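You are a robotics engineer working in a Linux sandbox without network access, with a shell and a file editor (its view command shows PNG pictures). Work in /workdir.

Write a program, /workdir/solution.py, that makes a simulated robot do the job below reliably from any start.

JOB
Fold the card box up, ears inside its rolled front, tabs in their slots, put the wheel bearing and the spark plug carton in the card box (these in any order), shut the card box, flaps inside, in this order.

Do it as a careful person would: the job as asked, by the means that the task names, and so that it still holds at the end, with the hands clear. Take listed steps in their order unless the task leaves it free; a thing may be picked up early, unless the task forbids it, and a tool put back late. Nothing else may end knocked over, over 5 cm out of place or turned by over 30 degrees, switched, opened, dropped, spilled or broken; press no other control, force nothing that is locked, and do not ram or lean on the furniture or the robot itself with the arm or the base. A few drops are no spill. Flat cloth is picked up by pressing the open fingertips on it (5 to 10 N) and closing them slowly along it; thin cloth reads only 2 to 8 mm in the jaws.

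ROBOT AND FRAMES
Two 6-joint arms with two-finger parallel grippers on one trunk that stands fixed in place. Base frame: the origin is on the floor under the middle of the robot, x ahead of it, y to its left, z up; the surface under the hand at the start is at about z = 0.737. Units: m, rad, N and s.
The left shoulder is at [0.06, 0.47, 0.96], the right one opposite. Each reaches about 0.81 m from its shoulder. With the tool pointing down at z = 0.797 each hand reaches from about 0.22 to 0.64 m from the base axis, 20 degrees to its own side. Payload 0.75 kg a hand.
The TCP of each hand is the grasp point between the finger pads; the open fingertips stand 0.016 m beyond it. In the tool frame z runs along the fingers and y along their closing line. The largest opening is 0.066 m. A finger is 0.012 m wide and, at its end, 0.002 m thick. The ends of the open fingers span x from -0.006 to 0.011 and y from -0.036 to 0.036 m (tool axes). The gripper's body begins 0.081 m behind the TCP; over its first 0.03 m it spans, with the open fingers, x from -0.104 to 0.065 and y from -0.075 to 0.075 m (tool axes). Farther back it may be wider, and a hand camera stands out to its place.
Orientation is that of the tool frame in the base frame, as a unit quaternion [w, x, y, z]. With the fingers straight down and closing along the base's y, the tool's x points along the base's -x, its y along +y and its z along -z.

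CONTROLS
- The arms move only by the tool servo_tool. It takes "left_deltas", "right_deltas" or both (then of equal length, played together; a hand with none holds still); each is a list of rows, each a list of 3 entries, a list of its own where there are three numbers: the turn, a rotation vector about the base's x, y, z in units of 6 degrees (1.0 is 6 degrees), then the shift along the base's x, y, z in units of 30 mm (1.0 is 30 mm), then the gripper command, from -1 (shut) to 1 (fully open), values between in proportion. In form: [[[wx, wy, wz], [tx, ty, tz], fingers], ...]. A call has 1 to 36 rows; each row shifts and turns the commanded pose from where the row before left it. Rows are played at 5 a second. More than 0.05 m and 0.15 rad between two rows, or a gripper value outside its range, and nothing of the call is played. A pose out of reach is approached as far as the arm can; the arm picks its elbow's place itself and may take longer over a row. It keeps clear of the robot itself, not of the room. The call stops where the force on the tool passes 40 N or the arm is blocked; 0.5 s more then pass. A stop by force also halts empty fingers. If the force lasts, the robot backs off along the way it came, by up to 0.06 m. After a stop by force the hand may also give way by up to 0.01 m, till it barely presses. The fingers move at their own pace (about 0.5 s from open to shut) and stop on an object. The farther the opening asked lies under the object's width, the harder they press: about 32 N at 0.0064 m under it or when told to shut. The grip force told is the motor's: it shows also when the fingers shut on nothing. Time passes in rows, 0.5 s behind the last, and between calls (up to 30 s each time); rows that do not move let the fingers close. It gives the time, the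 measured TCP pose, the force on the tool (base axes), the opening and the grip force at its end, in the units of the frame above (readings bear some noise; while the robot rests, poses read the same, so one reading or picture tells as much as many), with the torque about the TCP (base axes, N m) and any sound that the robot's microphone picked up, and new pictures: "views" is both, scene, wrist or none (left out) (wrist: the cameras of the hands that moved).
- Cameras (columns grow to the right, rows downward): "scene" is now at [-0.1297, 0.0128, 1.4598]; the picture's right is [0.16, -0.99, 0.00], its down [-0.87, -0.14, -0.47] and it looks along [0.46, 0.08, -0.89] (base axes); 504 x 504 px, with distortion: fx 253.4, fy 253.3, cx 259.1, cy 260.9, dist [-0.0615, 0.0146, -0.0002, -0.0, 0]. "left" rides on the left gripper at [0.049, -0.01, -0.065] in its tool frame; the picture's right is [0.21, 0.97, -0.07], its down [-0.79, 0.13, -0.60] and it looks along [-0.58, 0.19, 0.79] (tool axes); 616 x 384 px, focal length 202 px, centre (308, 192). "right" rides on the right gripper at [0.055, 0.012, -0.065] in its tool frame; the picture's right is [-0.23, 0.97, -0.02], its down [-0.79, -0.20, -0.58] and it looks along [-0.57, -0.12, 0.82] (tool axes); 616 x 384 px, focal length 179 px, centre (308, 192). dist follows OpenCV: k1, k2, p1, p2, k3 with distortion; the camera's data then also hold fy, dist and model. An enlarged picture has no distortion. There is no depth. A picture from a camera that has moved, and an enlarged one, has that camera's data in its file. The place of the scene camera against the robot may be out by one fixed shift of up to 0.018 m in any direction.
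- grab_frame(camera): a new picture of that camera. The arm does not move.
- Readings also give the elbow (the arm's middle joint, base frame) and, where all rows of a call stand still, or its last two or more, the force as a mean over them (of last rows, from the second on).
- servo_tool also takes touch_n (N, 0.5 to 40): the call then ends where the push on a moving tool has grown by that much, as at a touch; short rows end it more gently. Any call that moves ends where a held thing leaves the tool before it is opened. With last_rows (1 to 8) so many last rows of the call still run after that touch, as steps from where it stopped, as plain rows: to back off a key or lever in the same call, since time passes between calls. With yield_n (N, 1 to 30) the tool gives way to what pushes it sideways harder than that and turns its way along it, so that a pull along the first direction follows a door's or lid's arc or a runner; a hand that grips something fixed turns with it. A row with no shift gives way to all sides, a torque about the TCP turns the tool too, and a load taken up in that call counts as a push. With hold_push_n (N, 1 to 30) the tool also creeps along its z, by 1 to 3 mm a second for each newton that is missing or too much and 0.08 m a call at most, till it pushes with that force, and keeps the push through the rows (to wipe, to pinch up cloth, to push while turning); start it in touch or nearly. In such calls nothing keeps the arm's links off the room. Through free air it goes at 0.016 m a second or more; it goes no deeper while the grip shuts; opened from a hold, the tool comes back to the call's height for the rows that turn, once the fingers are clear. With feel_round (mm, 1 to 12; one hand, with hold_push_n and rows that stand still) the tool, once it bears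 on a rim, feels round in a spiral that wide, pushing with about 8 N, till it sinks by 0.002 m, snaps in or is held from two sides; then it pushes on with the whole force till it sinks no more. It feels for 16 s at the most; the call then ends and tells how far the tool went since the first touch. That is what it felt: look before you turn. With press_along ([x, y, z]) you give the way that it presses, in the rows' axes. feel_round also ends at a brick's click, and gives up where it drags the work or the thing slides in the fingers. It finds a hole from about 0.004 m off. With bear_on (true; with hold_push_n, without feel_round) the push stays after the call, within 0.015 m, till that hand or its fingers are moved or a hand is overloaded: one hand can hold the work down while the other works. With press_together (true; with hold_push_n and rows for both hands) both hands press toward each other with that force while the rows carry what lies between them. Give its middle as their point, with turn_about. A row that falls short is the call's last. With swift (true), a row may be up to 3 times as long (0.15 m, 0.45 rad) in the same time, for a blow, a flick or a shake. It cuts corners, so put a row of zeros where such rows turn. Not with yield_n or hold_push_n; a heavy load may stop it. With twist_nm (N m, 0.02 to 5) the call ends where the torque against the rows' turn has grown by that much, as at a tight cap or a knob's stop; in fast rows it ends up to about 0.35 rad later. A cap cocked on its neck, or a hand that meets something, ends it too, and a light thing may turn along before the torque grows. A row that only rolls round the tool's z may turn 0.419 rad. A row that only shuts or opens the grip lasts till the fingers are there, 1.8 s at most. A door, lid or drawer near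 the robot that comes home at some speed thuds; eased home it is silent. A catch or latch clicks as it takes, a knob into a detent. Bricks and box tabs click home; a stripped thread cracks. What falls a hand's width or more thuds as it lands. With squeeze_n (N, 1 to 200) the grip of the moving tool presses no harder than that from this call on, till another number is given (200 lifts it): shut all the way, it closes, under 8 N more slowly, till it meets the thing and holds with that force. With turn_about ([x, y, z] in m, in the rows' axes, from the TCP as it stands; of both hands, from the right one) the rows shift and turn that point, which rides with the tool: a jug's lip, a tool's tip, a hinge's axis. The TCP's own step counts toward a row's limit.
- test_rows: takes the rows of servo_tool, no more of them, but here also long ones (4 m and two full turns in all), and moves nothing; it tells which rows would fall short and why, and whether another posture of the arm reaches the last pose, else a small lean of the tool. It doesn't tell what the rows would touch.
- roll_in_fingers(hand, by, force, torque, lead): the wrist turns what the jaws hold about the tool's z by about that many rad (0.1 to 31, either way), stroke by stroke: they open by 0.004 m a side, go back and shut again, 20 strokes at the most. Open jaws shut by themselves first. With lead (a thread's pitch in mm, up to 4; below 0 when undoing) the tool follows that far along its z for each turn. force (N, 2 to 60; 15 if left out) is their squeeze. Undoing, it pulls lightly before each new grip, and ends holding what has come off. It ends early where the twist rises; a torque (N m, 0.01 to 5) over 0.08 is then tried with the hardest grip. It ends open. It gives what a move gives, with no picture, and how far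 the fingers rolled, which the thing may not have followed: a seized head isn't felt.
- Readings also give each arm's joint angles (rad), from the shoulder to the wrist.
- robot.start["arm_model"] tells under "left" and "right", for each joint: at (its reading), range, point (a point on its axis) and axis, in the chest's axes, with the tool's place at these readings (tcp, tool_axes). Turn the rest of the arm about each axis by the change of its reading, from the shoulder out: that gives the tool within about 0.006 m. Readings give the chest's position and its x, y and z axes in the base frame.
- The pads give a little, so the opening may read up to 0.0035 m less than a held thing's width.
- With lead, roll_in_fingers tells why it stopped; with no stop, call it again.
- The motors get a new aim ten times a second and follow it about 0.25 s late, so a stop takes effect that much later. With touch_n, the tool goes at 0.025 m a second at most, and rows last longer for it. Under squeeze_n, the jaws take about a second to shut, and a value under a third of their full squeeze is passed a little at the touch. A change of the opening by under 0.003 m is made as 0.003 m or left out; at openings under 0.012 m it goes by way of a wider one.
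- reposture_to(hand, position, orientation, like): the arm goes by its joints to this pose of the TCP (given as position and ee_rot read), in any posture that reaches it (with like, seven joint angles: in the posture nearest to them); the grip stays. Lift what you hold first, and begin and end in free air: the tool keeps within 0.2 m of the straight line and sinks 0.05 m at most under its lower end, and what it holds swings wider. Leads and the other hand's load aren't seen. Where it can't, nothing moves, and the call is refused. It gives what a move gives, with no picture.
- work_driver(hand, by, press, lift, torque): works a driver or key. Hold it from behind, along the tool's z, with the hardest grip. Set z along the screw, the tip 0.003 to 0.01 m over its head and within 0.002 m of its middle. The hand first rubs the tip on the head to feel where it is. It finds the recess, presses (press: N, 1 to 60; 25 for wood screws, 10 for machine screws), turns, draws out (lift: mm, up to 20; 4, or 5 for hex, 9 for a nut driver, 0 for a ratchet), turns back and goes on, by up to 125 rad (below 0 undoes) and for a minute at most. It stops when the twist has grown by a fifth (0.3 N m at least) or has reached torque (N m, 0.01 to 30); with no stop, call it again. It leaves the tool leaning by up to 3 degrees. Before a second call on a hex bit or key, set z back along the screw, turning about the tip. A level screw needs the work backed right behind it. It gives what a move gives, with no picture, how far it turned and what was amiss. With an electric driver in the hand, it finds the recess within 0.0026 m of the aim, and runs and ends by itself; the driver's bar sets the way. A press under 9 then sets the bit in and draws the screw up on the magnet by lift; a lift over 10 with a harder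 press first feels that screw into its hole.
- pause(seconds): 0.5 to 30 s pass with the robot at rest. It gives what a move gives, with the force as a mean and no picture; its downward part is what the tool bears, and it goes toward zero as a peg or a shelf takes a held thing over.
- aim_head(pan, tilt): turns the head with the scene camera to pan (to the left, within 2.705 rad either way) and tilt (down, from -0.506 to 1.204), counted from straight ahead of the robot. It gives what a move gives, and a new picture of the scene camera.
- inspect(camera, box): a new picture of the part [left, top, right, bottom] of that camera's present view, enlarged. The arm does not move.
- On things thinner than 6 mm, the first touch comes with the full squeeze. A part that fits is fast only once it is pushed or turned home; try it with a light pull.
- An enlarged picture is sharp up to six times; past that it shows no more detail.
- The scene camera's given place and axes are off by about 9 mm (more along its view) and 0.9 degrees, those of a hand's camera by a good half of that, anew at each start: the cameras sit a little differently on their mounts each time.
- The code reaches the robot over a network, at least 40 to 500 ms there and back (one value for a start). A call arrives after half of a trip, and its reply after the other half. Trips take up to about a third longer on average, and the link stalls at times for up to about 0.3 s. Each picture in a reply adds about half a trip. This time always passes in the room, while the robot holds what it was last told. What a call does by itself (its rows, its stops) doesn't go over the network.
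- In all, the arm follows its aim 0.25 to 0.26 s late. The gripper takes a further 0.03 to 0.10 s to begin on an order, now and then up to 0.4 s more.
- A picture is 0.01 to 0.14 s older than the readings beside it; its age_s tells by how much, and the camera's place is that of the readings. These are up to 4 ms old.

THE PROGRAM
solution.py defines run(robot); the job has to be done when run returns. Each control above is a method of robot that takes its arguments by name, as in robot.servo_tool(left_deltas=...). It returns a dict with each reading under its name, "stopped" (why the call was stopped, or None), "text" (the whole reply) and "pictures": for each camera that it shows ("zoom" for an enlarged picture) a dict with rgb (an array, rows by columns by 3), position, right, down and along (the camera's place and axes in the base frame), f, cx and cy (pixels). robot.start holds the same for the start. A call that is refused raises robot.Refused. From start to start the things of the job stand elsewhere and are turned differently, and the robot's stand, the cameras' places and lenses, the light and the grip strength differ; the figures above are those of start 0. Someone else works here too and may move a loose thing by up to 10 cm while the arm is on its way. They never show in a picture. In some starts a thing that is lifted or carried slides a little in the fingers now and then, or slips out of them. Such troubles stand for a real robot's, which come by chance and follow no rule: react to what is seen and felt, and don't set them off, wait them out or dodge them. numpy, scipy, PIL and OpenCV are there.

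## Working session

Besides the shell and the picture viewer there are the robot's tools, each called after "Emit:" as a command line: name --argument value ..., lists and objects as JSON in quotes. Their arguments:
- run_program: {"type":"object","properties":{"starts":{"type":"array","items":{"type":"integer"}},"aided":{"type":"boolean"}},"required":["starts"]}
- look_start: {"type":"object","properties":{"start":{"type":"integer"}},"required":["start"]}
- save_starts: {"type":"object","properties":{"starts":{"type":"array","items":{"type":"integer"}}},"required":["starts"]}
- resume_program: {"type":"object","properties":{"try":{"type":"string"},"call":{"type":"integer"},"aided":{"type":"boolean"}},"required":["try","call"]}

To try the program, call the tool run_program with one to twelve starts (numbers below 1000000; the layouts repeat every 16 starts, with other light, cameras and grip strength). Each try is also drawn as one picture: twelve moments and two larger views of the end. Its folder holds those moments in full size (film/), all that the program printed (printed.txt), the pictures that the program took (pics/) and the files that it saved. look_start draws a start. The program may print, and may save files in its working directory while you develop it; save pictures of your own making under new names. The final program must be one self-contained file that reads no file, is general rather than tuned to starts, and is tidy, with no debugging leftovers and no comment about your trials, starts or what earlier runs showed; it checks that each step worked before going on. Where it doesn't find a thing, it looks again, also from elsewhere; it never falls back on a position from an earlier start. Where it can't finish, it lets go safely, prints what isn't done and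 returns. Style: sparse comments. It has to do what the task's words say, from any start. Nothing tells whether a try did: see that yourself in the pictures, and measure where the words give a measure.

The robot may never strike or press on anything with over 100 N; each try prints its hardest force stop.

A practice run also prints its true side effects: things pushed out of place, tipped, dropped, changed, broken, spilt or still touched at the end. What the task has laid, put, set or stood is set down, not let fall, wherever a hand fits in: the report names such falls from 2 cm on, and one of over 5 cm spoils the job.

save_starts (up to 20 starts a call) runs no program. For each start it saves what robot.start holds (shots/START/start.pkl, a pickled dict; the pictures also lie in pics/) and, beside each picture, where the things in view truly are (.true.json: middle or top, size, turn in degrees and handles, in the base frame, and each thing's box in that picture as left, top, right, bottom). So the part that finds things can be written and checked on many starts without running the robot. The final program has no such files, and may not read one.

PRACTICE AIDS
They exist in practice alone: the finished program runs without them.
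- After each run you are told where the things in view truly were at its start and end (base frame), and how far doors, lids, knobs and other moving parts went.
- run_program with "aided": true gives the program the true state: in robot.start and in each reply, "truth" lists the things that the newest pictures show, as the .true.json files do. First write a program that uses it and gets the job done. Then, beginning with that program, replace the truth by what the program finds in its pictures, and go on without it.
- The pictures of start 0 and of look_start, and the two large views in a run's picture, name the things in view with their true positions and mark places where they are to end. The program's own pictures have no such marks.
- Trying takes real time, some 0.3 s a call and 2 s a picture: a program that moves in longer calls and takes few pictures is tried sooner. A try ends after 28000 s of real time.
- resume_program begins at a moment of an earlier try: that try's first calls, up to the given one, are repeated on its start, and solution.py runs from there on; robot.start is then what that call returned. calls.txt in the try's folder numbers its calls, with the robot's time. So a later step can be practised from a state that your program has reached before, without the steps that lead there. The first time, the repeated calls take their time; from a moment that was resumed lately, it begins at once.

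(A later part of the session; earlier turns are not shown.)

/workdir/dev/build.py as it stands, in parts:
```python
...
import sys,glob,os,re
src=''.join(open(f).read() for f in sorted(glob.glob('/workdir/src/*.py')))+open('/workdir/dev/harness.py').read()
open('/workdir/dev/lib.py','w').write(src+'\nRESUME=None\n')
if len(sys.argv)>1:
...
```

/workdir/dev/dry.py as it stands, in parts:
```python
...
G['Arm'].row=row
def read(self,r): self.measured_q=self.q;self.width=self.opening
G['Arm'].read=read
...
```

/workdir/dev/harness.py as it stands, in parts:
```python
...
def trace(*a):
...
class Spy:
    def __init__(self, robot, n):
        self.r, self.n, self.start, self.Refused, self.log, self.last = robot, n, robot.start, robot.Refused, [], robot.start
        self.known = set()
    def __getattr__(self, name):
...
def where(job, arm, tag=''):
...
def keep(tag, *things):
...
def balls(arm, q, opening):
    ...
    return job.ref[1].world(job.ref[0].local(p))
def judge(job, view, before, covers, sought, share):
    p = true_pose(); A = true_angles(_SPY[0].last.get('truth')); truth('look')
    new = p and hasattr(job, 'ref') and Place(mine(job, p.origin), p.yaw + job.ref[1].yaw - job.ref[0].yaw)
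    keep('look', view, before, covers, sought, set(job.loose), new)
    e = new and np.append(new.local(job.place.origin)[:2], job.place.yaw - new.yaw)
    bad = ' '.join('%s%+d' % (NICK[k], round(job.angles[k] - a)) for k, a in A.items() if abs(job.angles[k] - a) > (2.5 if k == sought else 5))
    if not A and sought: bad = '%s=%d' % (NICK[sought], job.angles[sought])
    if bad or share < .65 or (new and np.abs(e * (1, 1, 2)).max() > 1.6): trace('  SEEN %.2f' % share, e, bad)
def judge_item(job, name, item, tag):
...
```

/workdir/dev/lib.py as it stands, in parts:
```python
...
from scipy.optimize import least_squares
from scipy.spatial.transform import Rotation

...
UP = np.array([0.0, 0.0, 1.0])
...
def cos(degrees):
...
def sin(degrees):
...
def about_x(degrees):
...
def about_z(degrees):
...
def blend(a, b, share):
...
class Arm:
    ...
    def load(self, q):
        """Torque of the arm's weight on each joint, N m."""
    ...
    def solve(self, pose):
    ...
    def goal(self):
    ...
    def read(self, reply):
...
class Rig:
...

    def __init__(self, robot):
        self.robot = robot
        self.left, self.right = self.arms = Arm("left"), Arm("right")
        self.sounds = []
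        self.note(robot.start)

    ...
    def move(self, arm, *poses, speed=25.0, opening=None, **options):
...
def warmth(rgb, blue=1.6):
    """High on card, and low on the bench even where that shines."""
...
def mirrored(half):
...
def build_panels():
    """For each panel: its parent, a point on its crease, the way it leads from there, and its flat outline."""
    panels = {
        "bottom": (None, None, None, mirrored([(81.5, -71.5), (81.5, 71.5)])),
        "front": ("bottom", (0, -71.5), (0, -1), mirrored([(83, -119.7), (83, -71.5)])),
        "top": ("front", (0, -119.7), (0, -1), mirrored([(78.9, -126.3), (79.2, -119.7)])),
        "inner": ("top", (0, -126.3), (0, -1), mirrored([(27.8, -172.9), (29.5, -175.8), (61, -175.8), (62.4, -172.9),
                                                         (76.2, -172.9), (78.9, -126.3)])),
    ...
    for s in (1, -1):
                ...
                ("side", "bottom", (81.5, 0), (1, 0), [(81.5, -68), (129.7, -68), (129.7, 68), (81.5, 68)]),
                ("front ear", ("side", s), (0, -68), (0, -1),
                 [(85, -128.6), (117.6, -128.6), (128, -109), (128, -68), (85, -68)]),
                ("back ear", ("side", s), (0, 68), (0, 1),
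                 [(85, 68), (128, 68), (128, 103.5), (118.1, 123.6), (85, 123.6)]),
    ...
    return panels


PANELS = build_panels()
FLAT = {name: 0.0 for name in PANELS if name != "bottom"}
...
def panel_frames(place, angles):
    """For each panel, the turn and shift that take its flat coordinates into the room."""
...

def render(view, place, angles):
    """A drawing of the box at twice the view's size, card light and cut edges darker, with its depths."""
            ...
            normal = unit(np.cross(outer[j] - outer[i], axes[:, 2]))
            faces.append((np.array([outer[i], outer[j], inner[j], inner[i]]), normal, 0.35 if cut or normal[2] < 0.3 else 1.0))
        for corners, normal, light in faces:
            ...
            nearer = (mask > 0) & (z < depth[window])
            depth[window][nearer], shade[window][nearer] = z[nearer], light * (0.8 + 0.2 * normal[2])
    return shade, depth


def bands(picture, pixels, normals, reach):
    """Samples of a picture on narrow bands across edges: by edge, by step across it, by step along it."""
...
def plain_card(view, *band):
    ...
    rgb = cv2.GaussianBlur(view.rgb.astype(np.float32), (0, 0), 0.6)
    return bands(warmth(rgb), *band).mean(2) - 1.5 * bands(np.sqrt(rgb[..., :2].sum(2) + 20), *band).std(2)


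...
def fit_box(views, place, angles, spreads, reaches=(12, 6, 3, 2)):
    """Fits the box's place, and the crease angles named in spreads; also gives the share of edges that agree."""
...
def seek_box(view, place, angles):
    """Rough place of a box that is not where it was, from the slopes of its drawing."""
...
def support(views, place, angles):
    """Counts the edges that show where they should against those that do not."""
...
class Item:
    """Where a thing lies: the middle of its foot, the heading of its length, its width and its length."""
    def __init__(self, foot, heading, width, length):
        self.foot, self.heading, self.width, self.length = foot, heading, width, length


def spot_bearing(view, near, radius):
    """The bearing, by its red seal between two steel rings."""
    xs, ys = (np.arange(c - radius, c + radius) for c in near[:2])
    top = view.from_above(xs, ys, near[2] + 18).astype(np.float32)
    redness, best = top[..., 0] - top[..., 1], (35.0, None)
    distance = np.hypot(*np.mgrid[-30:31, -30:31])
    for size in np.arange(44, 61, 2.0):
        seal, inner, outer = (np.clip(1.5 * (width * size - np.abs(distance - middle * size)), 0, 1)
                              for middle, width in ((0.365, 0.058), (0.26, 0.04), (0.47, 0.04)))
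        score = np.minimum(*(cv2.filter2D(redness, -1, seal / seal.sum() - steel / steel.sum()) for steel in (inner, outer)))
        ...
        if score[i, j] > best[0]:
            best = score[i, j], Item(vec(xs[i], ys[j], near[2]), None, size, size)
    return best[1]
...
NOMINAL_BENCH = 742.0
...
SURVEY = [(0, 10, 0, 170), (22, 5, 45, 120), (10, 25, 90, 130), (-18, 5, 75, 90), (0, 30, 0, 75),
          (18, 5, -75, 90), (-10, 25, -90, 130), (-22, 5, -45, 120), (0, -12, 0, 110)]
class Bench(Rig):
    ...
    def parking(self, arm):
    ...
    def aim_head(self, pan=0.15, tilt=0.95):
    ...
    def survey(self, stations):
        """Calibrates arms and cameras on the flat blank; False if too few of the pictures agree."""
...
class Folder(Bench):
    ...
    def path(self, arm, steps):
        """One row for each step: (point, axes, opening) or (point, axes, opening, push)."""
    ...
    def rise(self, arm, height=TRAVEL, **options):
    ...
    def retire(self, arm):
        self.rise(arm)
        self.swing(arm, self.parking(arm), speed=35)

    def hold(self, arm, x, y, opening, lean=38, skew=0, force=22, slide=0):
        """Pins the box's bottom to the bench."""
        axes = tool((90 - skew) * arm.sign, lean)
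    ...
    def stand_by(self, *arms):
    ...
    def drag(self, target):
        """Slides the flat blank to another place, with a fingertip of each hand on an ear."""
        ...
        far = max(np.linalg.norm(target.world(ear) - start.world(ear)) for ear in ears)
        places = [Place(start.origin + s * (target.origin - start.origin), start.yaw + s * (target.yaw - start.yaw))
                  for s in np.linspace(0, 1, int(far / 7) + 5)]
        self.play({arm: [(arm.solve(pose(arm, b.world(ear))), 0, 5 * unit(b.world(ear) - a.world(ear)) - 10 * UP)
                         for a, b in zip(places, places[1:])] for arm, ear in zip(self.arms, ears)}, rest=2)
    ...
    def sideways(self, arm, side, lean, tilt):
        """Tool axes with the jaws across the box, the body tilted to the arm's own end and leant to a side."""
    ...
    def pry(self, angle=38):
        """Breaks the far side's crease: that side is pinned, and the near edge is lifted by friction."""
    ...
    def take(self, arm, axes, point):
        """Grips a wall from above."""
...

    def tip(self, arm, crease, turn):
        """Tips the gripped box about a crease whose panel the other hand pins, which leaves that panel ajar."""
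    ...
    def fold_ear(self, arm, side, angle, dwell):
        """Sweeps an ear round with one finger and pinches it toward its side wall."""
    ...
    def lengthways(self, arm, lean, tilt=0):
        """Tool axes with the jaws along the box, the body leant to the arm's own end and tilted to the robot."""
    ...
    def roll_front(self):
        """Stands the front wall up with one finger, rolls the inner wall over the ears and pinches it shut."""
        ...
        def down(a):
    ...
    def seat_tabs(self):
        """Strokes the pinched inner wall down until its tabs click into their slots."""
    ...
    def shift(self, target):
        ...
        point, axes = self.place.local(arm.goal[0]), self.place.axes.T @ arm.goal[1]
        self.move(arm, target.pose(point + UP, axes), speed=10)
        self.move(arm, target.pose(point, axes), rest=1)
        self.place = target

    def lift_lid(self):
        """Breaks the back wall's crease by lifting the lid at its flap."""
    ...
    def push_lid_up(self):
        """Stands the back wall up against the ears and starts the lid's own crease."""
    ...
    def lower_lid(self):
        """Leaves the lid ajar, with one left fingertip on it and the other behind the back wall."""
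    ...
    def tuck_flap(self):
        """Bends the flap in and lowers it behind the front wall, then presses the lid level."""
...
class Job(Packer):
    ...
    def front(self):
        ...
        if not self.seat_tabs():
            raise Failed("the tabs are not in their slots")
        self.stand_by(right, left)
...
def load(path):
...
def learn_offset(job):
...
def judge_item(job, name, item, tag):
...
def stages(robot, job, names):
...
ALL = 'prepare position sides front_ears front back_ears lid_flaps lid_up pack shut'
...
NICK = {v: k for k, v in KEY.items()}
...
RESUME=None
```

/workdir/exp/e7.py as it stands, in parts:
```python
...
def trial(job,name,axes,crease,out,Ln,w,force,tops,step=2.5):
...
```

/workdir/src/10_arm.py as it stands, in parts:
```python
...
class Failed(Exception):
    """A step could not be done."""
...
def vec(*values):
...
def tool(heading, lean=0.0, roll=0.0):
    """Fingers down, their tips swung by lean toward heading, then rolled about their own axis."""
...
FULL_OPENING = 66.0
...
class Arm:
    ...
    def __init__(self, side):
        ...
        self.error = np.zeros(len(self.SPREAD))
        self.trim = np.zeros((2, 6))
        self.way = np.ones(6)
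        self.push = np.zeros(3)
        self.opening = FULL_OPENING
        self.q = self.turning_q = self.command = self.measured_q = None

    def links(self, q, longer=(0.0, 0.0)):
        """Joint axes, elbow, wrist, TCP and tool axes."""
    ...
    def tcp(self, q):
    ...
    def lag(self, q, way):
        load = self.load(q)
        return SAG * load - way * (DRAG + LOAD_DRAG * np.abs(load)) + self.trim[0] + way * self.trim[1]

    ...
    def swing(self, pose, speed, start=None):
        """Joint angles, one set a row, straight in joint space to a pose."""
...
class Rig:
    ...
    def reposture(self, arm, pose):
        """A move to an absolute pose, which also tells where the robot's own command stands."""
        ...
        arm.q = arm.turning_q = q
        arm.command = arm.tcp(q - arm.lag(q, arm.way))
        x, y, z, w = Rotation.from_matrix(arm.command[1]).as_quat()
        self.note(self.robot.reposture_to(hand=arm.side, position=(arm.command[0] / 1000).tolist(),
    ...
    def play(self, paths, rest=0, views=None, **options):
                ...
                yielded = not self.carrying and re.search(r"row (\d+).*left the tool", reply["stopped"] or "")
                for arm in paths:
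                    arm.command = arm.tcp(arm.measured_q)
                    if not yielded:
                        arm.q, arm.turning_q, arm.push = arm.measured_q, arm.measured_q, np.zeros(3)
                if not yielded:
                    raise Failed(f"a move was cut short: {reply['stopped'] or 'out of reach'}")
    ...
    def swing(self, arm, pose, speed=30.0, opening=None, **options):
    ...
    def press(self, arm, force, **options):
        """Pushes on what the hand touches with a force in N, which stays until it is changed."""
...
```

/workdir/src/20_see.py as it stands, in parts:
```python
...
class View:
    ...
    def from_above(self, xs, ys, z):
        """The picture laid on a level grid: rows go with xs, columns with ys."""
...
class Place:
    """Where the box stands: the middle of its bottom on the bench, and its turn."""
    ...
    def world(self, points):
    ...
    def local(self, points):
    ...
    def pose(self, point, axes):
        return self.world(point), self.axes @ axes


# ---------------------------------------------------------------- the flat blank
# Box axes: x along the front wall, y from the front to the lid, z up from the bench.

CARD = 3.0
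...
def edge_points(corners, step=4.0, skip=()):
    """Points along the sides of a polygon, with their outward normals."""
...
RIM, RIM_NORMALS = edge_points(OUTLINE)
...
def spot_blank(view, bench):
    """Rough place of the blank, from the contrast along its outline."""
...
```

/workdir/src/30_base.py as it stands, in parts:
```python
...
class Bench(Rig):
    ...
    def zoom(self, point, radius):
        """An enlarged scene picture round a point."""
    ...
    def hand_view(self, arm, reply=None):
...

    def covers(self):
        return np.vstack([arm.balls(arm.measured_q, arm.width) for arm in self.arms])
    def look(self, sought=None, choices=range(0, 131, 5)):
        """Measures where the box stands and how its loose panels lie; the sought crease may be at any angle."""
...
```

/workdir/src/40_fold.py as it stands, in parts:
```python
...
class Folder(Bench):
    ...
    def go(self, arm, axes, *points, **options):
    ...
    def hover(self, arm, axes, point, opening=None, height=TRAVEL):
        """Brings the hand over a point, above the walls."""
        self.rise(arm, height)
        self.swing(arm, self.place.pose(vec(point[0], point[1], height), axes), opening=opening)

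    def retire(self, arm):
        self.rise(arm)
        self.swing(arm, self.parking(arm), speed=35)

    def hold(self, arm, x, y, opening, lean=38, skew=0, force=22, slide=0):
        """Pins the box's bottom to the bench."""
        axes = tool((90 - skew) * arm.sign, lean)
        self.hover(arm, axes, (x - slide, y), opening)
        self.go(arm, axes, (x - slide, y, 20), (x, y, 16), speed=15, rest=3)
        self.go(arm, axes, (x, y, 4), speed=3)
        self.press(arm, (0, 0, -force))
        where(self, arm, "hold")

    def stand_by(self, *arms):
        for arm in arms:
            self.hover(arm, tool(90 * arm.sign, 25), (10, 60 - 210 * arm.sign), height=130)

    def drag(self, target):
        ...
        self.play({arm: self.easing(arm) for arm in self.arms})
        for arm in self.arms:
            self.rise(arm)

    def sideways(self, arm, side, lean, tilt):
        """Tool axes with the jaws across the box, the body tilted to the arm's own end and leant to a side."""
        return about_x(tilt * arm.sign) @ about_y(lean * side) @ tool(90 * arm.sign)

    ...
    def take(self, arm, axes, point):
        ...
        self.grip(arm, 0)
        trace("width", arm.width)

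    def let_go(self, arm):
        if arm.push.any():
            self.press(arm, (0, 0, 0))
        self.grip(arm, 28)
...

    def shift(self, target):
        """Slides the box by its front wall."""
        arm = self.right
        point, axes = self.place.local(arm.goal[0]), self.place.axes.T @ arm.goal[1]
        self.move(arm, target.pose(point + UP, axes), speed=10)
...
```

View /workdir/v/a.png

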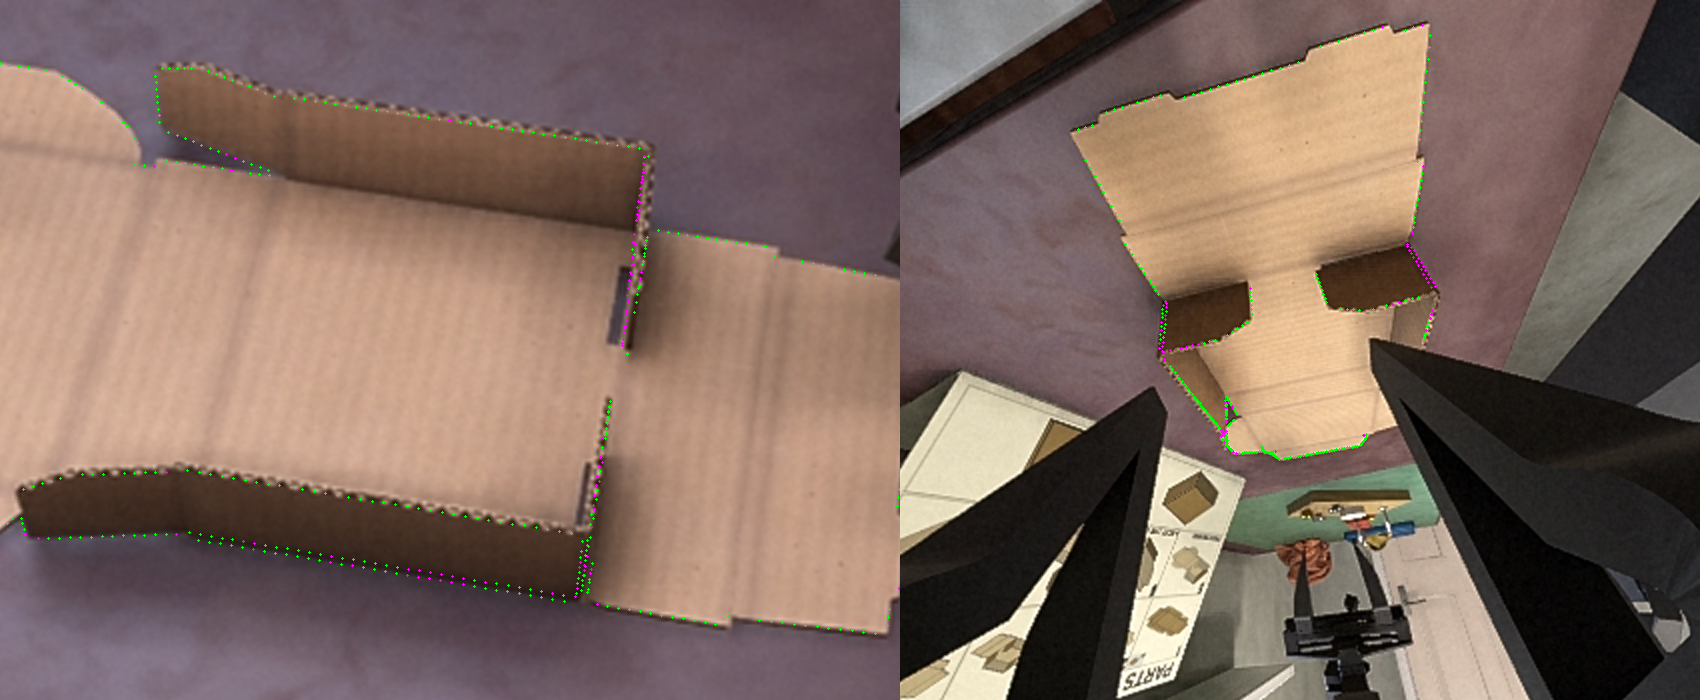

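```bash
cd /workdir && cat > dev/c5.py <<'E'
import sys,glob,time,itertools
src=open('/workdir/dev/lib.py').read()
src=src.replace("0.35 if cut or normal[2] < 0.3 else 1.0","CUT if cut or normal[2] < LOW else 1.0").replace("light * (0.8 + 0.2 * normal[2])","light * (1-SH + SH * normal[2])")
src=src.replace("return bands(warmth(rgb), *band).mean(2) - 1.5 * bands(","return bands(warmth(rgb, BLUE), *band).mean(2) - DASH * bands(")
exec(src)
D=[]
for f in ['046_start14/k240','046_start14/k263','047_start0/k184','047_start0/k207','047_start0/k230','047_start0/k271','047_start0/k318','047_start0/k331','047_start8/k207','047_start8/k230','047_start8/k253']:
    (views,before,balls,sought,A,P),t=load('runs/%s_views.pkl'%f)
    for v in views: v.covers=np.vstack(balls)
    D.append((views,sought,A,P or before[0]))
for CUT,LOW,SH,BLUE,DASH in eval(sys.argv[1]):
    R=[]
    for views,sought,A,P in D:
        V=views[:1];sp={k:3. for k in A if abs(A[k])>2}
        p,a,s=fit_box(V,P,A,{**sp,sought:10.},(6,3,2))
        m=support(V,p,a)-max(support(V,p,{**a,sought:A[sought]+c}) for c in (-90,-60,-45,-30,-15,15,30))
        R.append((s,abs(a[sought]-A[sought]),np.mean([abs(a[k]-A[k]) for k in sp]),np.linalg.norm(p.origin-P.origin),m))
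    R=np.array(R);print((CUT,LOW,SH,BLUE,DASH),'share %.2f err %.1f max %.1f all %.1f pos %.1f margin %.0f min %.0f'%(R[:,0].mean(),R[:,1].mean(),R[:,1].max(),R[:,2].mean(),R[:,3].mean(),R[:,4].mean(),R[:,4].min()))
E
OMP_NUM_THREADS=1 python3 dev/c5.py "[(.35,.3,.2,1.6,1.5),(.35,-2,.2,1.6,1.5),(.35,-2,.4,1.6,1.5),(.6,-2,.4,1.6,1.5),(.6,-2,.4,1.9,1.5),(.35,-2,.4,1.9,1.5),(.35,-2,.4,1.9,3),(.1,-2,.4,1.9,3),(.1,-2,.4,1.9,5),(.6,-2,.4,1.9,0),(.35,.3,.4,1.9,3)]"
```

```text
(0.35, 0.3, 0.2, 1.6, 1.5) share 0.78 err 2.2 max 4.9 all 1.4 pos 1.1 margin 30 min 8
(0.35, -2, 0.2, 1.6, 1.5) share 0.79 err 2.4 max 4.9 all 1.4 pos 1.0 margin 26 min -1
(0.35, -2, 0.4, 1.6, 1.5) share 0.75 err 3.2 max 9.1 all 1.5 pos 0.6 margin 11 min -8
(0.6, -2, 0.4, 1.6, 1.5) share 0.76 err 3.4 max 10.2 all 1.7 pos 0.7 margin 7 min -21
(0.6, -2, 0.4, 1.9, 1.5) share 0.79 err 3.1 max 8.4 all 1.6 pos 0.5 margin 8 min -8
(0.35, -2, 0.4, 1.9, 1.5) share 0.77 err 2.7 max 5.5 all 1.2 pos 0.5 margin 14 min -6
(0.35, -2, 0.4, 1.9, 3) share 0.72 err 2.6 max 5.2 all 1.4 pos 0.5 margin 11 min 0
(0.1, -2, 0.4, 1.9, 3) share 0.73 err 2.3 max 5.0 all 1.2 pos 0.6 margin 20 min -8
(0.1, -2, 0.4, 1.9, 5) share 0.67 err 1.9 max 4.9 all 1.0 pos 0.6 margin 21 min -3
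(0.6, -2, 0.4, 1.9, 0) share 0.83 err 2.8 max 8.2 all 1.2 pos 0.5 margin 5 min -31
(0.35, 0.3, 0.4, 1.9, 3) share 0.71 err 2.7 max 6.9 all 1.4 pos 0.5 margin 14 min -2
```

```bash
cd /workdir && python3 - <<'E'
p='/workdir/src/10_arm.py';s=open(p).read()
s=s.replace('''                for arm in paths:
                    arm.command = arm.tcp(arm.measured_q)
                    if not yielded:
                        arm.q, arm.turning_q, arm.push = arm.measured_q, arm.measured_q, np.zeros(3)
''','''                for arm in self.arms:
                    arm.command, arm.adrift = arm.tcp(arm.measured_q), True
                    paths.setdefault(arm, [(arm.q, arm.opening)])
                    if not yielded:
                        arm.q, arm.turning_q, arm.push = arm.measured_q, arm.measured_q, np.zeros(3)
''')
s=s.replace('''        arm.command = arm.tcp(q - arm.lag(q, arm.way))
''','''        arm.command, arm.adrift = arm.tcp(q - arm.lag(q, arm.way)), False
''')
s=s.replace('''        self.q = self.turning_q = self.command = self.measured_q = None
''','''        self.q = self.turning_q = self.command = self.measured_q = None
        self.adrift = True
''')
s=s.replace('''        self.trim = np.zeros((2, 6))
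''','').replace(" + self.trim[0] + way * self.trim[1]","")
open(p,'w').write(s)

p='/workdir/src/30_base.py';s=open(p).read()
a=s.index('    def covers(self')
s=s[:a]+'''    def look(self, sought=None, choices=()):
        """Measures where the box stands and how its loose panels lie; the sought crease may be at any of the choices."""
        views = [self.zoom(self.place.world((0, 55, 20)), 270)]
        views += [self.hand_view(arm) for arm in self.arms if sought and self.place.local(arm.pose[0])[2] > 120]
        for view in views:
            view.covers = np.vstack([arm.balls(arm.measured_q, arm.width) for arm in self.arms])
        before = self.place, dict(self.angles)
        spreads = {name: 3.0 for name in self.loose}
        place, angles, share = fit_box(views[:1], self.place, self.angles, spreads)
        if share < 0.55:
            other = fit_box(views[:1], seek_box(views[0], self.place, self.angles), self.angles, spreads)
            place, angles, share = max((place, angles, share), other, key=lambda fit: fit[2])
        if sought:
            self.loose.add(sought)
            angles = max(({**angles, sought: float(choice)} for choice in choices),
                         key=lambda trial: support(views, place, trial) - min(abs(trial[sought] - self.angles[sought]) / 2, 5))
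            place, angles, _ = fit_box(views, place, angles, {**spreads, sought: 10.0}, (6, 3, 2))
        self.place, self.angles = place, angles
        judge(self, views, before, sought, share)
        return angles.get(sought)
'''
open(p,'w').write(s)

p='/workdir/dev/harness.py';s=open(p).read()
s=s.replace("def judge(job, view, before, covers, sought, share):","def judge(job, views, before, sought, share):")
s=s.replace("keep('look', view, before, covers, sought, set(job.loose), new)","keep('look', views, before, sought, set(job.loose), new)")
s=s.replace("(2.5 if k == sought else 5)","(4.5 if k == sought else 8)").replace("share < .65 or (new and np.abs(e * (1, 1, 2)).max() > 1.6)","share < .55 or (new and np.abs(e * (1, 1, 2)).max() > 2.6)")
# merge truth over consecutive picture calls
s=s.replace("""            self.last = r
""","""            if name in ('inspect', 'grab_frame') and 'truth' in r and getattr(self, 'still', False):
                r['truth'] = list({x['name']: x for x in (self.last.get('truth') or []) + r['truth']}.values())
            self.last, self.still = r, name in ('inspect', 'grab_frame')
""")
open(p,'w').write(s)

p='/workdir/src/40_fold.py';s=open(p).read()
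s=s.replace('''        self.swing(arm, self.place.pose(vec(point[0], point[1], height), axes), opening=opening)
''','''        self.swing(arm, self.place.pose(vec(point[0], point[1], height), axes), opening=opening)
        if arm.adrift:
            self.reposture(arm, arm.goal)
''')
s=s.replace('''        self.hover(arm, axes, (x - slide, y), opening)
        self.go(arm, axes, (x - slide, y, 20), (x, y, 16), speed=15, rest=3)
        self.go(arm, axes, (x, y, 4), speed=3)
        self.press(arm, (0, 0, -force))
        where(self, arm, "hold")
''','''        self.hover(arm, axes, (x - slide, y), opening)
        self.confirm()
        self.go(arm, axes, (x - slide, y, 20), (x, y, 16), speed=15, rest=3)
        self.go(arm, axes, (x, y, 4), speed=3)
        self.press(arm, (0, 0, -force))
        where(self, arm, "hold")
        self.confirm()
''')
s=s.replace('''    def hold(self, arm''','''    def confirm(self):
        before = self.place
        self.look()
        if before.off(self.place) > 9:
            raise Failed("the box has moved")

    def hold(self, arm''')
s=s.replace('''self.hover(arm, tool(90 * arm.sign, 25), (10, 60 - 210 * arm.sign), height=130)''','''self.hover(arm, tool(90 * arm.sign, 25), (10, 60 - 210 * arm.sign), FULL_OPENING, 130)''')
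s=s.replace('''        trace("width", arm.width)
''','''        if not 0.8 < arm.width < 12:
            raise Failed("the wall is not in the jaws")
        self.carrying = True
''')
s=s.replace('''    def let_go(self, arm):
''','''    def let_go(self, arm):
        self.carrying = False
''')
s=s.replace('''    def shift(self, target):
        """Slides the box by its front wall."""
        arm = self.right
''','''    def shift(self, arm, target):
        """Slides the box by the wall that the hand grips."""
''')
open(p,'w').write(s)
p='/workdir/src/20_see.py';s=open(p).read()
s=s.replace('''        return self.world(point), self.axes @ axes
''','''        return self.world(point), self.axes @ axes

    def off(self, other):
        return np.hypot(np.linalg.norm(self.origin - other.origin), 2.5 * (self.yaw - other.yaw))
''')
open(p,'w').write(s)
E
sed -n 1,200p runs/047_start0/calls.txt | sed -n 300,305p; grep -c . runs/047_start0/calls.txt; grep -h "left the tool" runs/0{2,3}*/trace.txt | cut -c1-100 | head
```

```text
388
[180] TEXT ['stopped in row 6 (right hand): the held thing left the tool; the commanded pose is now 
[180] EXC Traceback (most recent call last): File "solution.py", line 794, in run main(spy, job) ~~~
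```

```bash
cd /workdir && python3 - <<'E'
p='/workdir/src/10_arm.py';s=open(p).read()
s=s.replace('''    carrying = False

    def __init__(self, robot):''','''    def __init__(self, robot):''')
s=s.replace("        self.adrift = True\n\n    def links","        self.adrift, self.carrying = True, False\n\n    def links")
s=s.replace('''                yielded = not self.carrying and re.search(r"row (\\d+).*left the tool", reply["stopped"] or "")
''','''                empty = "|".join(arm.side for arm in self.arms if not arm.carrying)
                yielded = re.search(rf"row (\\d+) \\((?:{empty}) hand.*left the tool", reply["stopped"] or "")
''')
open(p,'w').write(s)
p='/workdir/src/40_fold.py';s=open(p).read()
s=s.replace("self.carrying","arm.carrying")
s=s.replace('''        places = [Place(start.origin + s * (target.origin - start.origin), start.yaw + s * (target.yaw - start.yaw))
                  for s in np.linspace(0, 1, int(far / 7) + 5)]
''','''        places = start.toward(target, int(far / 7) + 5)
''')
s=s.replace('''    def tip(self, arm''','''    def free_hands(self):
        for arm in self.arms:
            if arm.carrying or arm.opening == 0 and arm.width > 1:
                self.let_go(arm)
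            self.rise(arm)
        self.stand_by(self.right, self.left)

    def tip(self, arm''')
s=s.replace('''        self.move(arm, target.pose(point + UP, axes), speed=10)
        self.move(arm, target.pose(point, axes), rest=1)
''','''        self.move(arm, target.pose(point + 2 * UP, axes), speed=10)
        self.move(arm, target.pose(point, axes), rest=1)
''')
open(p,'w').write(s)
p='/workdir/src/20_see.py';s=open(p).read()
s=s.replace('''    def off(self, other):''','''    def toward(self, other, count):
        return [Place(*step) for step in zip(np.linspace(self.origin, other.origin, count), np.linspace(self.yaw, other.yaw, count))]

    def off(self, other):''')
open(p,'w').write(s)
p='/workdir/src/24_model.py';s=open(p).read()
s=s.replace('''def render(view''','''def box_points(place, angles):
    return np.vstack([(edge_points(np.array(PANELS[name][3]), 6)[0] + CARD / 2 * UP) @ axes.T + origin
                      for name, (axes, origin) in panel_frames(place, angles).items()])


def render(view''')
s=s.replace('''        self.foot, self.heading, self.width, self.length = foot, heading, width, length
''','''        self.foot, self.heading, self.width, self.length = foot, heading, width, length

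    def moved(self, foot, heading):
        return Item(foot, heading, self.width, self.length)

    def rim(self):
        """Points round its top."""
        if self.length == self.width:
            return self.foot + [(self.width / 2 * cos(a), self.width / 2 * sin(a), 20) for a in range(0, 360, 20)]
        points = edge_points(np.array(mirrored([(self.length / 2, -self.width / 2), (self.length / 2, self.width / 2)])), 8)[0]
        return self.foot + points @ about_z(self.heading).T + 22 * UP
''')
s=s.replace("Item(vec(xs[i], ys[j], near[2]), None, size, size)","Item(vec(xs[i], ys[j], near[2]), 0.0, size, size)")
open(p,'w').write(s)
s=open('/workdir/src/10_arm.py').read().replace("from scipy.spatial.transform","from scipy.spatial import cKDTree\nfrom scipy.spatial.transform");open('/workdir/src/10_arm.py','w').write(s)
E
cat > src/50_items.py <<'E'


# ---------------------------------------------------------------- moving the bearing and the carton

SPOTTERS = {"bearing": spot_bearing, "carton": spot_carton}
SQUEEZE = {"bearing": 28, "carton": 7}
PLATE_EDGE = 172.0


class Packer(Folder):
    def __init__(self, robot):
        super().__init__(robot)
        self.items = {}

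    def find(self, name):
        """Looks for a thing with the scene camera, first where it was last."""
        level = self.place.origin[2]
        last = [(self.items[name].foot[:2], 130)] if name in self.items else []
        for (x, y), radius in last + [((410, -110), 250), ((400, 170), 270), ((400, -330), 250)]:
            middle = vec(x, y, level)
            item = SPOTTERS[name](self.zoom(middle, radius), middle, radius)
            if item and self.in_box(item):
                middle = item.foot + CARD * UP
                item = SPOTTERS[name](self.zoom(middle, 100), middle, 40)
            if item:
                judge_item(self, name, item, "scene")
                self.items[name] = item
                return item
        raise Failed(f"the {name} is not in sight")

    def in_box(self, item):
        return bool(np.all(np.abs(self.place.local(item.foot)[:2]) < (80, 68)))

    def strain(self, pose, opening, obstacles):
        """How awkward a pose is for the right arm: 0 if it is well within reach and clear of everything."""
        q = self.right.solve(pose)
        balls = self.right.balls(q, opening)[:-8]
        return sum(max(0, over) for over in (
            q[1] - 62, 36 - q[2], 18 - q[4], q[4] - 115, abs(q[5]) - 160, PLATE_EDGE + 15 - np.min(balls[:, 0] - balls[:, 3]),
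            np.max(balls[:, 3] - obstacles.query(balls[:, :3])[0])))

    def plan_grasp(self, name, target):
        """How awkward it is to move a thing to the target, and the tool axes for taking it and for setting it down."""
        item = self.items[name]
        obstacles = cKDTree(np.vstack([box_points(self.place, self.angles) - (0, 0, CARD)]
                                      + [other.rim() for other in self.items.values() if other is not item]))

        def best(foot, turns, lean, tilt):
            return min((sum(self.strain((foot + height * UP, tool(turn, lean) @ about_x(tilt)), min(item.width + 20, FULL_OPENING), obstacles)
                            for height in (5, 30, 60)) + abs(turn - 65) / 300, turn) for turn in turns)

        turns = range(-15, 151, 15) if item.length == item.width else None
        plans = []
        for lean, tilt in [(lean, tilt) for lean in (0, 8, 16, 24, 30) for tilt in (0, -8, 8, -16, 16)]:
            (a, first), (b, last) = (best(thing.foot, turns or [(thing.heading + 45) % 180 - 45], lean, tilt)
                                     for thing in (item, target))
            plans.append((a + b + abs(lean - 8) / 30 + abs(tilt) / 5, first, last, lean, tilt))
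        cost, first, last, lean, tilt = min(plans)
        trace("grasp", first, last, lean, tilt, cost)
        return cost, tool(first, lean) @ about_x(tilt), tool(last, lean) @ about_x(tilt)

    def pick(self, name, axes):
        arm, item = self.right, self.items[name]
        self.rise(arm, 110)
        self.swing(arm, (item.foot + 85 * UP, axes), opening=FULL_OPENING)
        reply = self.move(arm, (item.foot + 55 * UP, axes), speed=12, rest=2, views="wrist")
        view = self.hand_view(arm, reply)
        keep("item_" + name, view, self.place, item)
        close = SPOTTERS[name](view, item.foot, 110) or item
        judge_item(self, name, close, "hand")
        if np.linalg.norm(close.foot - item.foot) > 12 or abs(sin(close.heading - item.heading)) > 0.2:
            raise Failed(f"the {name} has moved")
        opening = min(item.width + 20, FULL_OPENING)
        self.move(arm, (close.foot + 32 * UP, axes), speed=8, opening=opening, rest=1)
        self.move(arm, (close.foot + (5 + abs(axes[2, 1]) * opening / 2) * UP, axes), speed=6, rest=2)
        self.grip(arm, 0, squeeze_n=SQUEEZE[name])
        trace("gripped", name, arm.width, item.width)
        if abs(arm.width - item.width) > 8:
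            raise Failed(f"the {name} is not in the jaws")
        arm.carrying = True
        return arm.pose[0][2] - close.foot[2]

    def carry(self, name, target):
        """Moves a thing close above the bench, rising only where a wall or the other thing is in the way."""
        arm, item = self.right, self.items[name]
        _, axes, there = self.plan_grasp(name, target)
        grip = self.pick(name, axes)
        obstacles = np.vstack([box_points(self.place, self.angles)] + [other.rim() for other in self.items.values() if other is not item])
        obstacles = obstacles[obstacles[:, 2] < self.place.origin[2] + 55]
        start, end = (arm.goal[0], axes), (target.foot + grip * UP, there)
        poses = [blend(start, end, s) for s in np.linspace(0, 1, int(np.linalg.norm(end[0] - start[0]) / 15) + 3)]
        for point, _ in poses:
            near = np.linalg.norm((obstacles - point)[:, :2], axis=1) < item.length / 2 + 30
            point[2] = obstacles[near, 2].max(initial=item.foot[2]) + grip + 10
        try:
            self.move(arm, *poses, (end[0] + 10 * UP, there), speed=15)
            self.move(arm, (end[0] - UP, there), speed=4, rest=2)
        finally:
            self.items[name] = item.moved(vec(*arm.pose[0][:2], item.foot[2]), target.heading)

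    def bring(self, name, aim):
        """Moves a thing as long as aim, which is told where it lies, gives a target for it."""
        arm = self.right
        for _ in range(8):
            target = aim(name, self.find(name))
            if target is None:
                return
            try:
                self.carry(name, target)
            except Failed as trouble:
                trace("trouble", trouble)
            arm.carrying = False
            self.grip(arm, min(target.width + 14, FULL_OPENING), squeeze_n=200)
            self.retire(arm)
            self.look()
        raise Failed(f"the {name} could not be moved")
E
cat > src/60_job.py <<'E'


# ---------------------------------------------------------------- the job

# Where the box is within easy reach of both hands, for the work on its front and on its lid.
FRONT_WORK, LID_WORK = (392, 74, -4), (390, -12, 0)
SEATS = {"bearing": (-22, 0), "carton": (40, 4)}
ROLLED = {"front": 89.5, "top": 81.0, "inner": 98.5, ("side", 1): 90.0, ("side", -1): 90.0,
          ("front ear", 1): 89.6, ("front ear", -1): 89.6}


class Job(Packer):
    rolled = False

    def work_place(self, x, y, yaw):
        return Place((x, y, self.place.origin[2]), yaw)

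    def expect(self, angles):
        self.angles.update(angles)
        self.loose.update(angles)

    def take_front(self):
        if not self.right.carrying:
            self.take(self.right, self.lengthways(self.right, 0, 16), vec(0, -68.5, 14))

    def settle(self, tolerance=16):
        """Brings the box back to the work place if it is not there."""
        target = self.work_place(*(LID_WORK if self.rolled else FRONT_WORK))
        for _ in range(6):
            if self.place.off(target) < tolerance:
                return
            if self.angles["side", 1] < 60:
                self.drag(target)
            else:
                arm = self.right if self.rolled else self.left
                self.free_hands()
                if self.rolled:
                    self.take_front()
                else:
                    self.take(arm, self.sideways(arm, 1, 0, 15), vec(83, 30, 20))
                self.shift(arm, target)
                self.let_go(arm)
            self.look()
        raise Failed("the box does not stay within reach")

    def bend(self, name, least, move, *arms):
        """Repeats a move until a crease keeps the least angle; the arms stand by while that is measured."""
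        failures = 0
        for attempt in range(5):
            before = self.angles[name]
            if before >= least:
                return
            try:
                self.settle()
                move(attempt - failures)
                self.stand_by(*arms)
            except Failed as trouble:
                trace("trouble", trouble)
                failures += 1
                self.free_hands()
            self.look(name, np.arange(before - 4, least + 35, 4))
            trace("bent", NICK[name], round(self.angles[name]))
        if self.angles[name] < least:
            raise Failed("a crease does not stay bent")

    def clear_spot(self, name, item):
        """A free spot within easy reach for a thing, or None if it may stay where it is."""
        work, level = self.work_place(*FRONT_WORK), self.place.origin[2]
        lane = [(x, y, 0) for x in (-35, 0, 35) for y in range(-250, -170, 10)]
        swept = [box_points(self.place, self.angles)] if self.rolled else \
            [place.world(RIM) for place in self.place.toward(work, 10)] + [work.world(lane)]
        taken = cKDTree(np.vstack(swept + [other.rim() for other in self.items.values() if other is not item])[:, :2])

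        def fits(thing, room, reach):
            return taken.query(thing.rim()[:, :2])[0].min() > room and not self.in_box(thing) \
                and np.linalg.norm((thing.foot - self.right.shoulder)[:2]) < reach

        if not self.rolled and fits(item, 14, 750):
            return None
        xs, ys = np.arange(200, 640, 2.0), np.arange(-340, 0, 2.0)
        top = cv2.GaussianBlur(self.zoom(vec(410, -170, level), 260).from_above(xs, ys, level).astype(np.float32), (0, 0), 1.5)
        clutter = np.maximum(np.hypot(*np.gradient(top, axis=(0, 1))).max(2) - 2, 0)

        def cost(thing):
            area = np.vstack([thing.foot + (thing.rim() - thing.foot) * s for s in (0.4, 0.8, 1.1, 1.4, 1.7)])
            return map_coordinates(clutter, ((area[:, :2] - (xs[0], ys[0])) / 2).T, order=1, mode="nearest").mean() \
                + np.linalg.norm(thing.foot - item.foot) / 150

        spots = [item.moved(vec(x, y, level), 15) for x in range(290, 560, 10) for y in range(-230, -90, 10)]
        spots = [spot for spot in spots if fits(spot, 24, 570)]
        if not spots:
            raise Failed(f"there is no room for the {name}")
        return min(spots, key=cost)

    def prepare(self):
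        for arm in self.arms:
            self.reposture(arm, self.parking(arm))
        self.aim_head()
        self.place = spot_blank(self.zoom(vec(400, 100, NOMINAL_BENCH), 400), NOMINAL_BENCH)
        self.survey(SURVEY[::2])
        learn_offset(self)
        for name in SPOTTERS:
            self.find(name)
        for name in SPOTTERS:
            self.bring(name, self.clear_spot)

    def position(self):
        self.settle(6)
        for arm in self.arms:
            self.retire(arm)
        self.survey(SURVEY)
        self.stand_by(*self.arms)
        learn_offset(self)

    def sides(self):
        left, right = self.arms

        def tip(again):
            self.hold(right, -95, -20, 0)
            self.take(left, self.sideways(left, 1, 0, 15), vec(84, 30, 24))
            self.tip(left, vec(-81.5, 0, 1.5), -32 * Y)
            self.let_go(left)

        def fold(again):
            self.hold(right, -30 * side, -50, 40)
            self.fold(left, self.sideways(left, side, 10, 6 + 6 * side), ("side", side), 40 * Y, 48.2, 149 + 2 * again, 8)
            self.expect({("side", side): 88, ("front ear", side): -15, ("back ear", side): -15})

        for side, loosen in ((1, lambda again: self.pry()), (-1, tip)):
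            self.bend(("side", side), 7, loosen, left, right)
            self.bend(("side", side), 80, fold, left, right)

    def front_ears(self):
        left, right = self.arms

        def fold(again):
            self.hold(left, 29 * side, 50, 60, slide=12 * side)
            self.fold_ear(right, side, 151 + 2 * again, 7)
            self.expect({("front ear", side): 90})

        for side in (1, -1):
            self.bend(("front ear", side), 80, fold, right, left)

    def front(self):
        left, right = self.arms

        def tip(again):
            self.hold(right, 0, -131, 0)
            self.take(left, self.sideways(left, 1, 0, 38), vec(-84, 35, 26))
            self.tip(left, vec(0, -115, 1.5), 52 * X)
            self.let_go(left)
            self.expect({"front": 1, "top": 10, "inner": 5})

        def fold(again):
            self.hold(left, 25, 45, 50)
            self.fold(right, self.lengthways(right, 20), "front", 0, 99, 88, 0)
            self.expect({"front": 38})

        self.bend("top", 6, tip, right, left)
        self.bend("front", 28, fold, right)
        self.roll_front()
        if not self.seat_tabs():
            raise Failed("the tabs are not in their slots")
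        self.stand_by(right, left)
        self.angles.update(ROLLED)
        self.loose -= set(ROLLED)
        self.rolled = True
        self.look()

    def back_ears(self):
        def fold(again):
            if not self.right.carrying:
                self.take_front()
                self.press(self.right, (0, 0, -12))
                self.look()
            self.fold_ear(self.left, side, 157 + 2 * again, 7)
            self.expect({("back ear", side): 93})

        for side in (-1, 1):
            self.bend(("back ear", side), 83, fold, self.left)
        self.press(self.right, (0, 0, 0))

    def lid_flaps(self):
        left, right = self.arms

        def tip_wing(again):
            self.take_front()
            self.hold(left, side * 90, 200, 0, force=18)
            self.tip(right, vec(side * 81, 0, 1), side * (33 + 4 * again) * Y)

        def tip_flap(again):
            self.hold(left, 0, 266, 0)
            self.take(right, self.sideways(right, 1, 0, 40), vec(-81.5, -22, 26))
            self.tip(right, vec(0, 245, 1.5), -(34 + 4 * again) * X)
            self.let_go(right)

        def hold_lid():
            if not right.push.any():
                self.hold(right, 0, 142, 34, lean=36, skew=5)

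        def fold_wing(again):
            axes = self.sideways(left, side, 10, 8 + 6 * side) @ about_z(180)
            hold_lid()
            self.hover(left, axes, (90 * side, 250))
            self.fold(left, axes, ("wing", side), 214 * Y, 40.3, 157 + 2 * again, 7)
            self.hover(left, axes, (40 * side, 300))
            self.expect({("wing", side): 94})

        def fold_flap(again):
            hold_lid()
            self.fold(left, self.lengthways(left, 15), "flap", 0, 39.7, 103 + 5 * again, 2)
            self.expect({"flap": 58})

        for side in (-1, 1):
            self.bend(("wing", side), 9, tip_wing, left)
        self.free_hands()
        self.look()
        self.bend("flap", 9, tip_flap, left, right)
        for side in (-1, 1):
            self.bend(("wing", side), 85, fold_wing)
        self.bend("flap", 47, fold_flap, left)
        self.stand_by(right)

    def lid_up(self):
        right = self.right
        self.look()
        self.take(right, self.sideways(right, 1, 0, 42), vec(-81.5, -22, 28))
        self.press(right, (0, 0, -10))
        self.look()
        self.lift_lid()
        self.push_lid_up()
        self.let_go(right)
        self.stand_by(right)
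        self.expect({"back": 46, "lid": 15})
        self.look("back", range(20, 70, 2))

    def seat(self, name, item):
        """Where a thing is to go next on its way into the box, or None once it lies there."""
        seat = item.moved(self.place.world((*SEATS[name], CARD)), 90 + self.place.yaw)
        rim = self.place.local(item.rim())
        if np.linalg.norm(item.foot - seat.foot) < 12 and np.abs(rim[:, 0]).max() < 68 and rim[:, 1].min() > -52:
            return None
        if self.in_box(item) or self.plan_grasp(name, seat)[0] < 8:
            return seat
        return self.clear_spot(name, item)

    def pack(self):
        self.retire(self.right)
        self.look()
        for name in SEATS:
            self.find(name)
        for name in SEATS:
            self.bring(name, self.seat)
        self.stand_by(self.right)
        self.look()

    def shut(self):
        self.lower_lid()
        self.expect({"back": 90, "lid": 63})
        self.look()
        self.tuck_flap()
        self.stand_by(*self.arms)
        self.expect({"back": 88, "lid": 91, "flap": 88})
        self.look("lid", range(50, 100, 2))
        for arm in self.arms:
            self.retire(arm)
E
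python3 - <<'E'
p='/workdir/src/40_fold.py';s=open(p).read()
s=s.replace('''        self.swing(arm, self.parking(arm), speed=35)
''','''        self.swing(arm, self.parking(arm), speed=35)
        if arm.adrift:
            self.reposture(arm, arm.goal)
''')
open(p,'w').write(s)
E
cat > exp/f1.py <<'E'
def main(robot, job):
    if 'DRY' in globals():
        job.__class__=Job;job.place=job.work_place(*FRONT_WORK);job.sounds=[];job.angles=dict(FLAT);job.loose=set()
        def look(s,n=None,c=None):
            if n: s.angles[n]=max(s.angles[n],12)
        Job.look=look
        st=Job.seat_tabs;Job.seat_tabs=lambda s:st(s) or True
        for a in job.arms:a.push=np.zeros(3);a.adrift=a.carrying=False
        return stages(robot,job,ALL[17:].replace('pack',''))
    done=RESUME and RESUME.split('ck_')[1][:-4]
    stages(robot,job,' '.join(ALL.split()[ALL.split().index(done)+1:]) if done else ALL)
E
sed -i 's/self.width=self.opening/self.width=max(self.opening,2 if self.opening==0 and not self.push.any() else 0)/' dev/dry.py
python3 dev/build.py exp/f1.py 47:0 position && python3 dev/dry.py
cat > dev/c6.py <<'E'
import sys,glob,time;sys.path.insert(0,'/workdir/dev')
import lib
from lib import *
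n,job=load('runs/047_start0/ck_position.pkl');job.rolled=True
job.place=job.work_place(*LID_WORK);job.angles.update(ROLLED);job.angles.update({'back':46,'lid':15,'flap':58,('wing',1):95,('wing',-1):95,('back ear',1):93,('back ear',-1):93})
z=job.place.origin[2]
for b,c in (((285,-155),(535,-150,15)),((304,-149),(566,-212,6)),((368,-12),(560,-132,-9)),((368,-12),(545,-145,113)),((340,-45),(420,-105,0)),((400,-115),(455,0,90))):
    job.items={'bearing':Item(vec(*b,z),0,54,54),'carton':Item(vec(*c[:2],z),c[2],24,90)}
    for name,it in job.items.items():
        t=time.time();print(name,end=' ');job.plan_grasp(name,it.moved(job.place.world((*SEATS[name],CARD)),90))
print(time.time()-t)
E
python3 dev/c6.py
```

```text
resume 047_start0 92
![114] bend<sides<stages rows 10 gap (112, 9, 17) plate 103 table 26 xmax 608 l sh<56 el>41 wr 61..85 roll -102..-64 dq 7
![115] bend<sides<stages rows 7 gap (105, 17, 10) plate 103 table 26 xmax 602 l sh<62 el>42 wr 77..84 roll -66..-64 dq 1
![116] bend<sides<stages rows 13 gap (96, 17, 10) plate 103 table 26 xmax 602 l sh<63 el>44 wr 74..77 roll -67..-66 dq 1
![271] bend<back_ears<stages rows 6 gap (11, 17, 14) plate 73 table 59 xmax 465 l sh<37 el>96 wr 28..29 roll -70..-70 dq 1
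![272] bend<back_ears<stages rows 6 gap (15, 17, 14) plate 90 table 65 xmax 465 l sh<36 el>96 wr 30..33 roll -69..-64 dq 0
dry done, 815 s
bearing grasp 60 60 8 0 0.03
carton grasp 15 90 8 0 0.25
bearing grasp 60 60 8 0 0.03
carton grasp 6 90 8 0 0.28
bearing grasp 60 60 8 0 0.03
carton grasp -9 90 16 0 0.60
bearing grasp 60 60 8 0 0.03
carton grasp 113 90 8 0 0.47
bearing grasp 90 60 8 0 0.16
carton grasp 0 90 0 16 6.15
bearing grasp 60 60 8 0 0.03
carton grasp 90 90 16 0 0.43
0.06702446937561035
```

```bash
cd /workdir && cat > s <<'E'
#!/usr/bin/env python3
# s [run]: one short summary for each start
import sys,glob,re,time,os
runs=sorted(glob.glob('/workdir/runs/*'))
n=int(sys.argv[1]) if sys.argv[1:] else int(os.path.basename(runs[-1])[:3])
for d in sorted(glob.glob('/workdir/runs/%03d_start*'%n)):
    o=[]
    for l in open(d+'/trace.txt'):
        c,_,l=l.rstrip().partition(' ');l=re.sub(r'[][(),]','',l)
        if l.startswith('bent'): o.append('='.join(l.split()[1:]))
        elif l.startswith(('trouble','EXC','TEXT','SEEN','note')): o.append(c+re.sub(r' +',' ',l.replace('; the commanded pose is now the measured one',''))[:200]+';')
        elif l.startswith('gripped'): o.append('grip'+c)
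    print('==',os.path.basename(d),time.strftime('%d_%H:%M'),' '.join(o))
E
chmod +x s; python3 dev/build.py exp/f1.py
```

```text
(no output)
```

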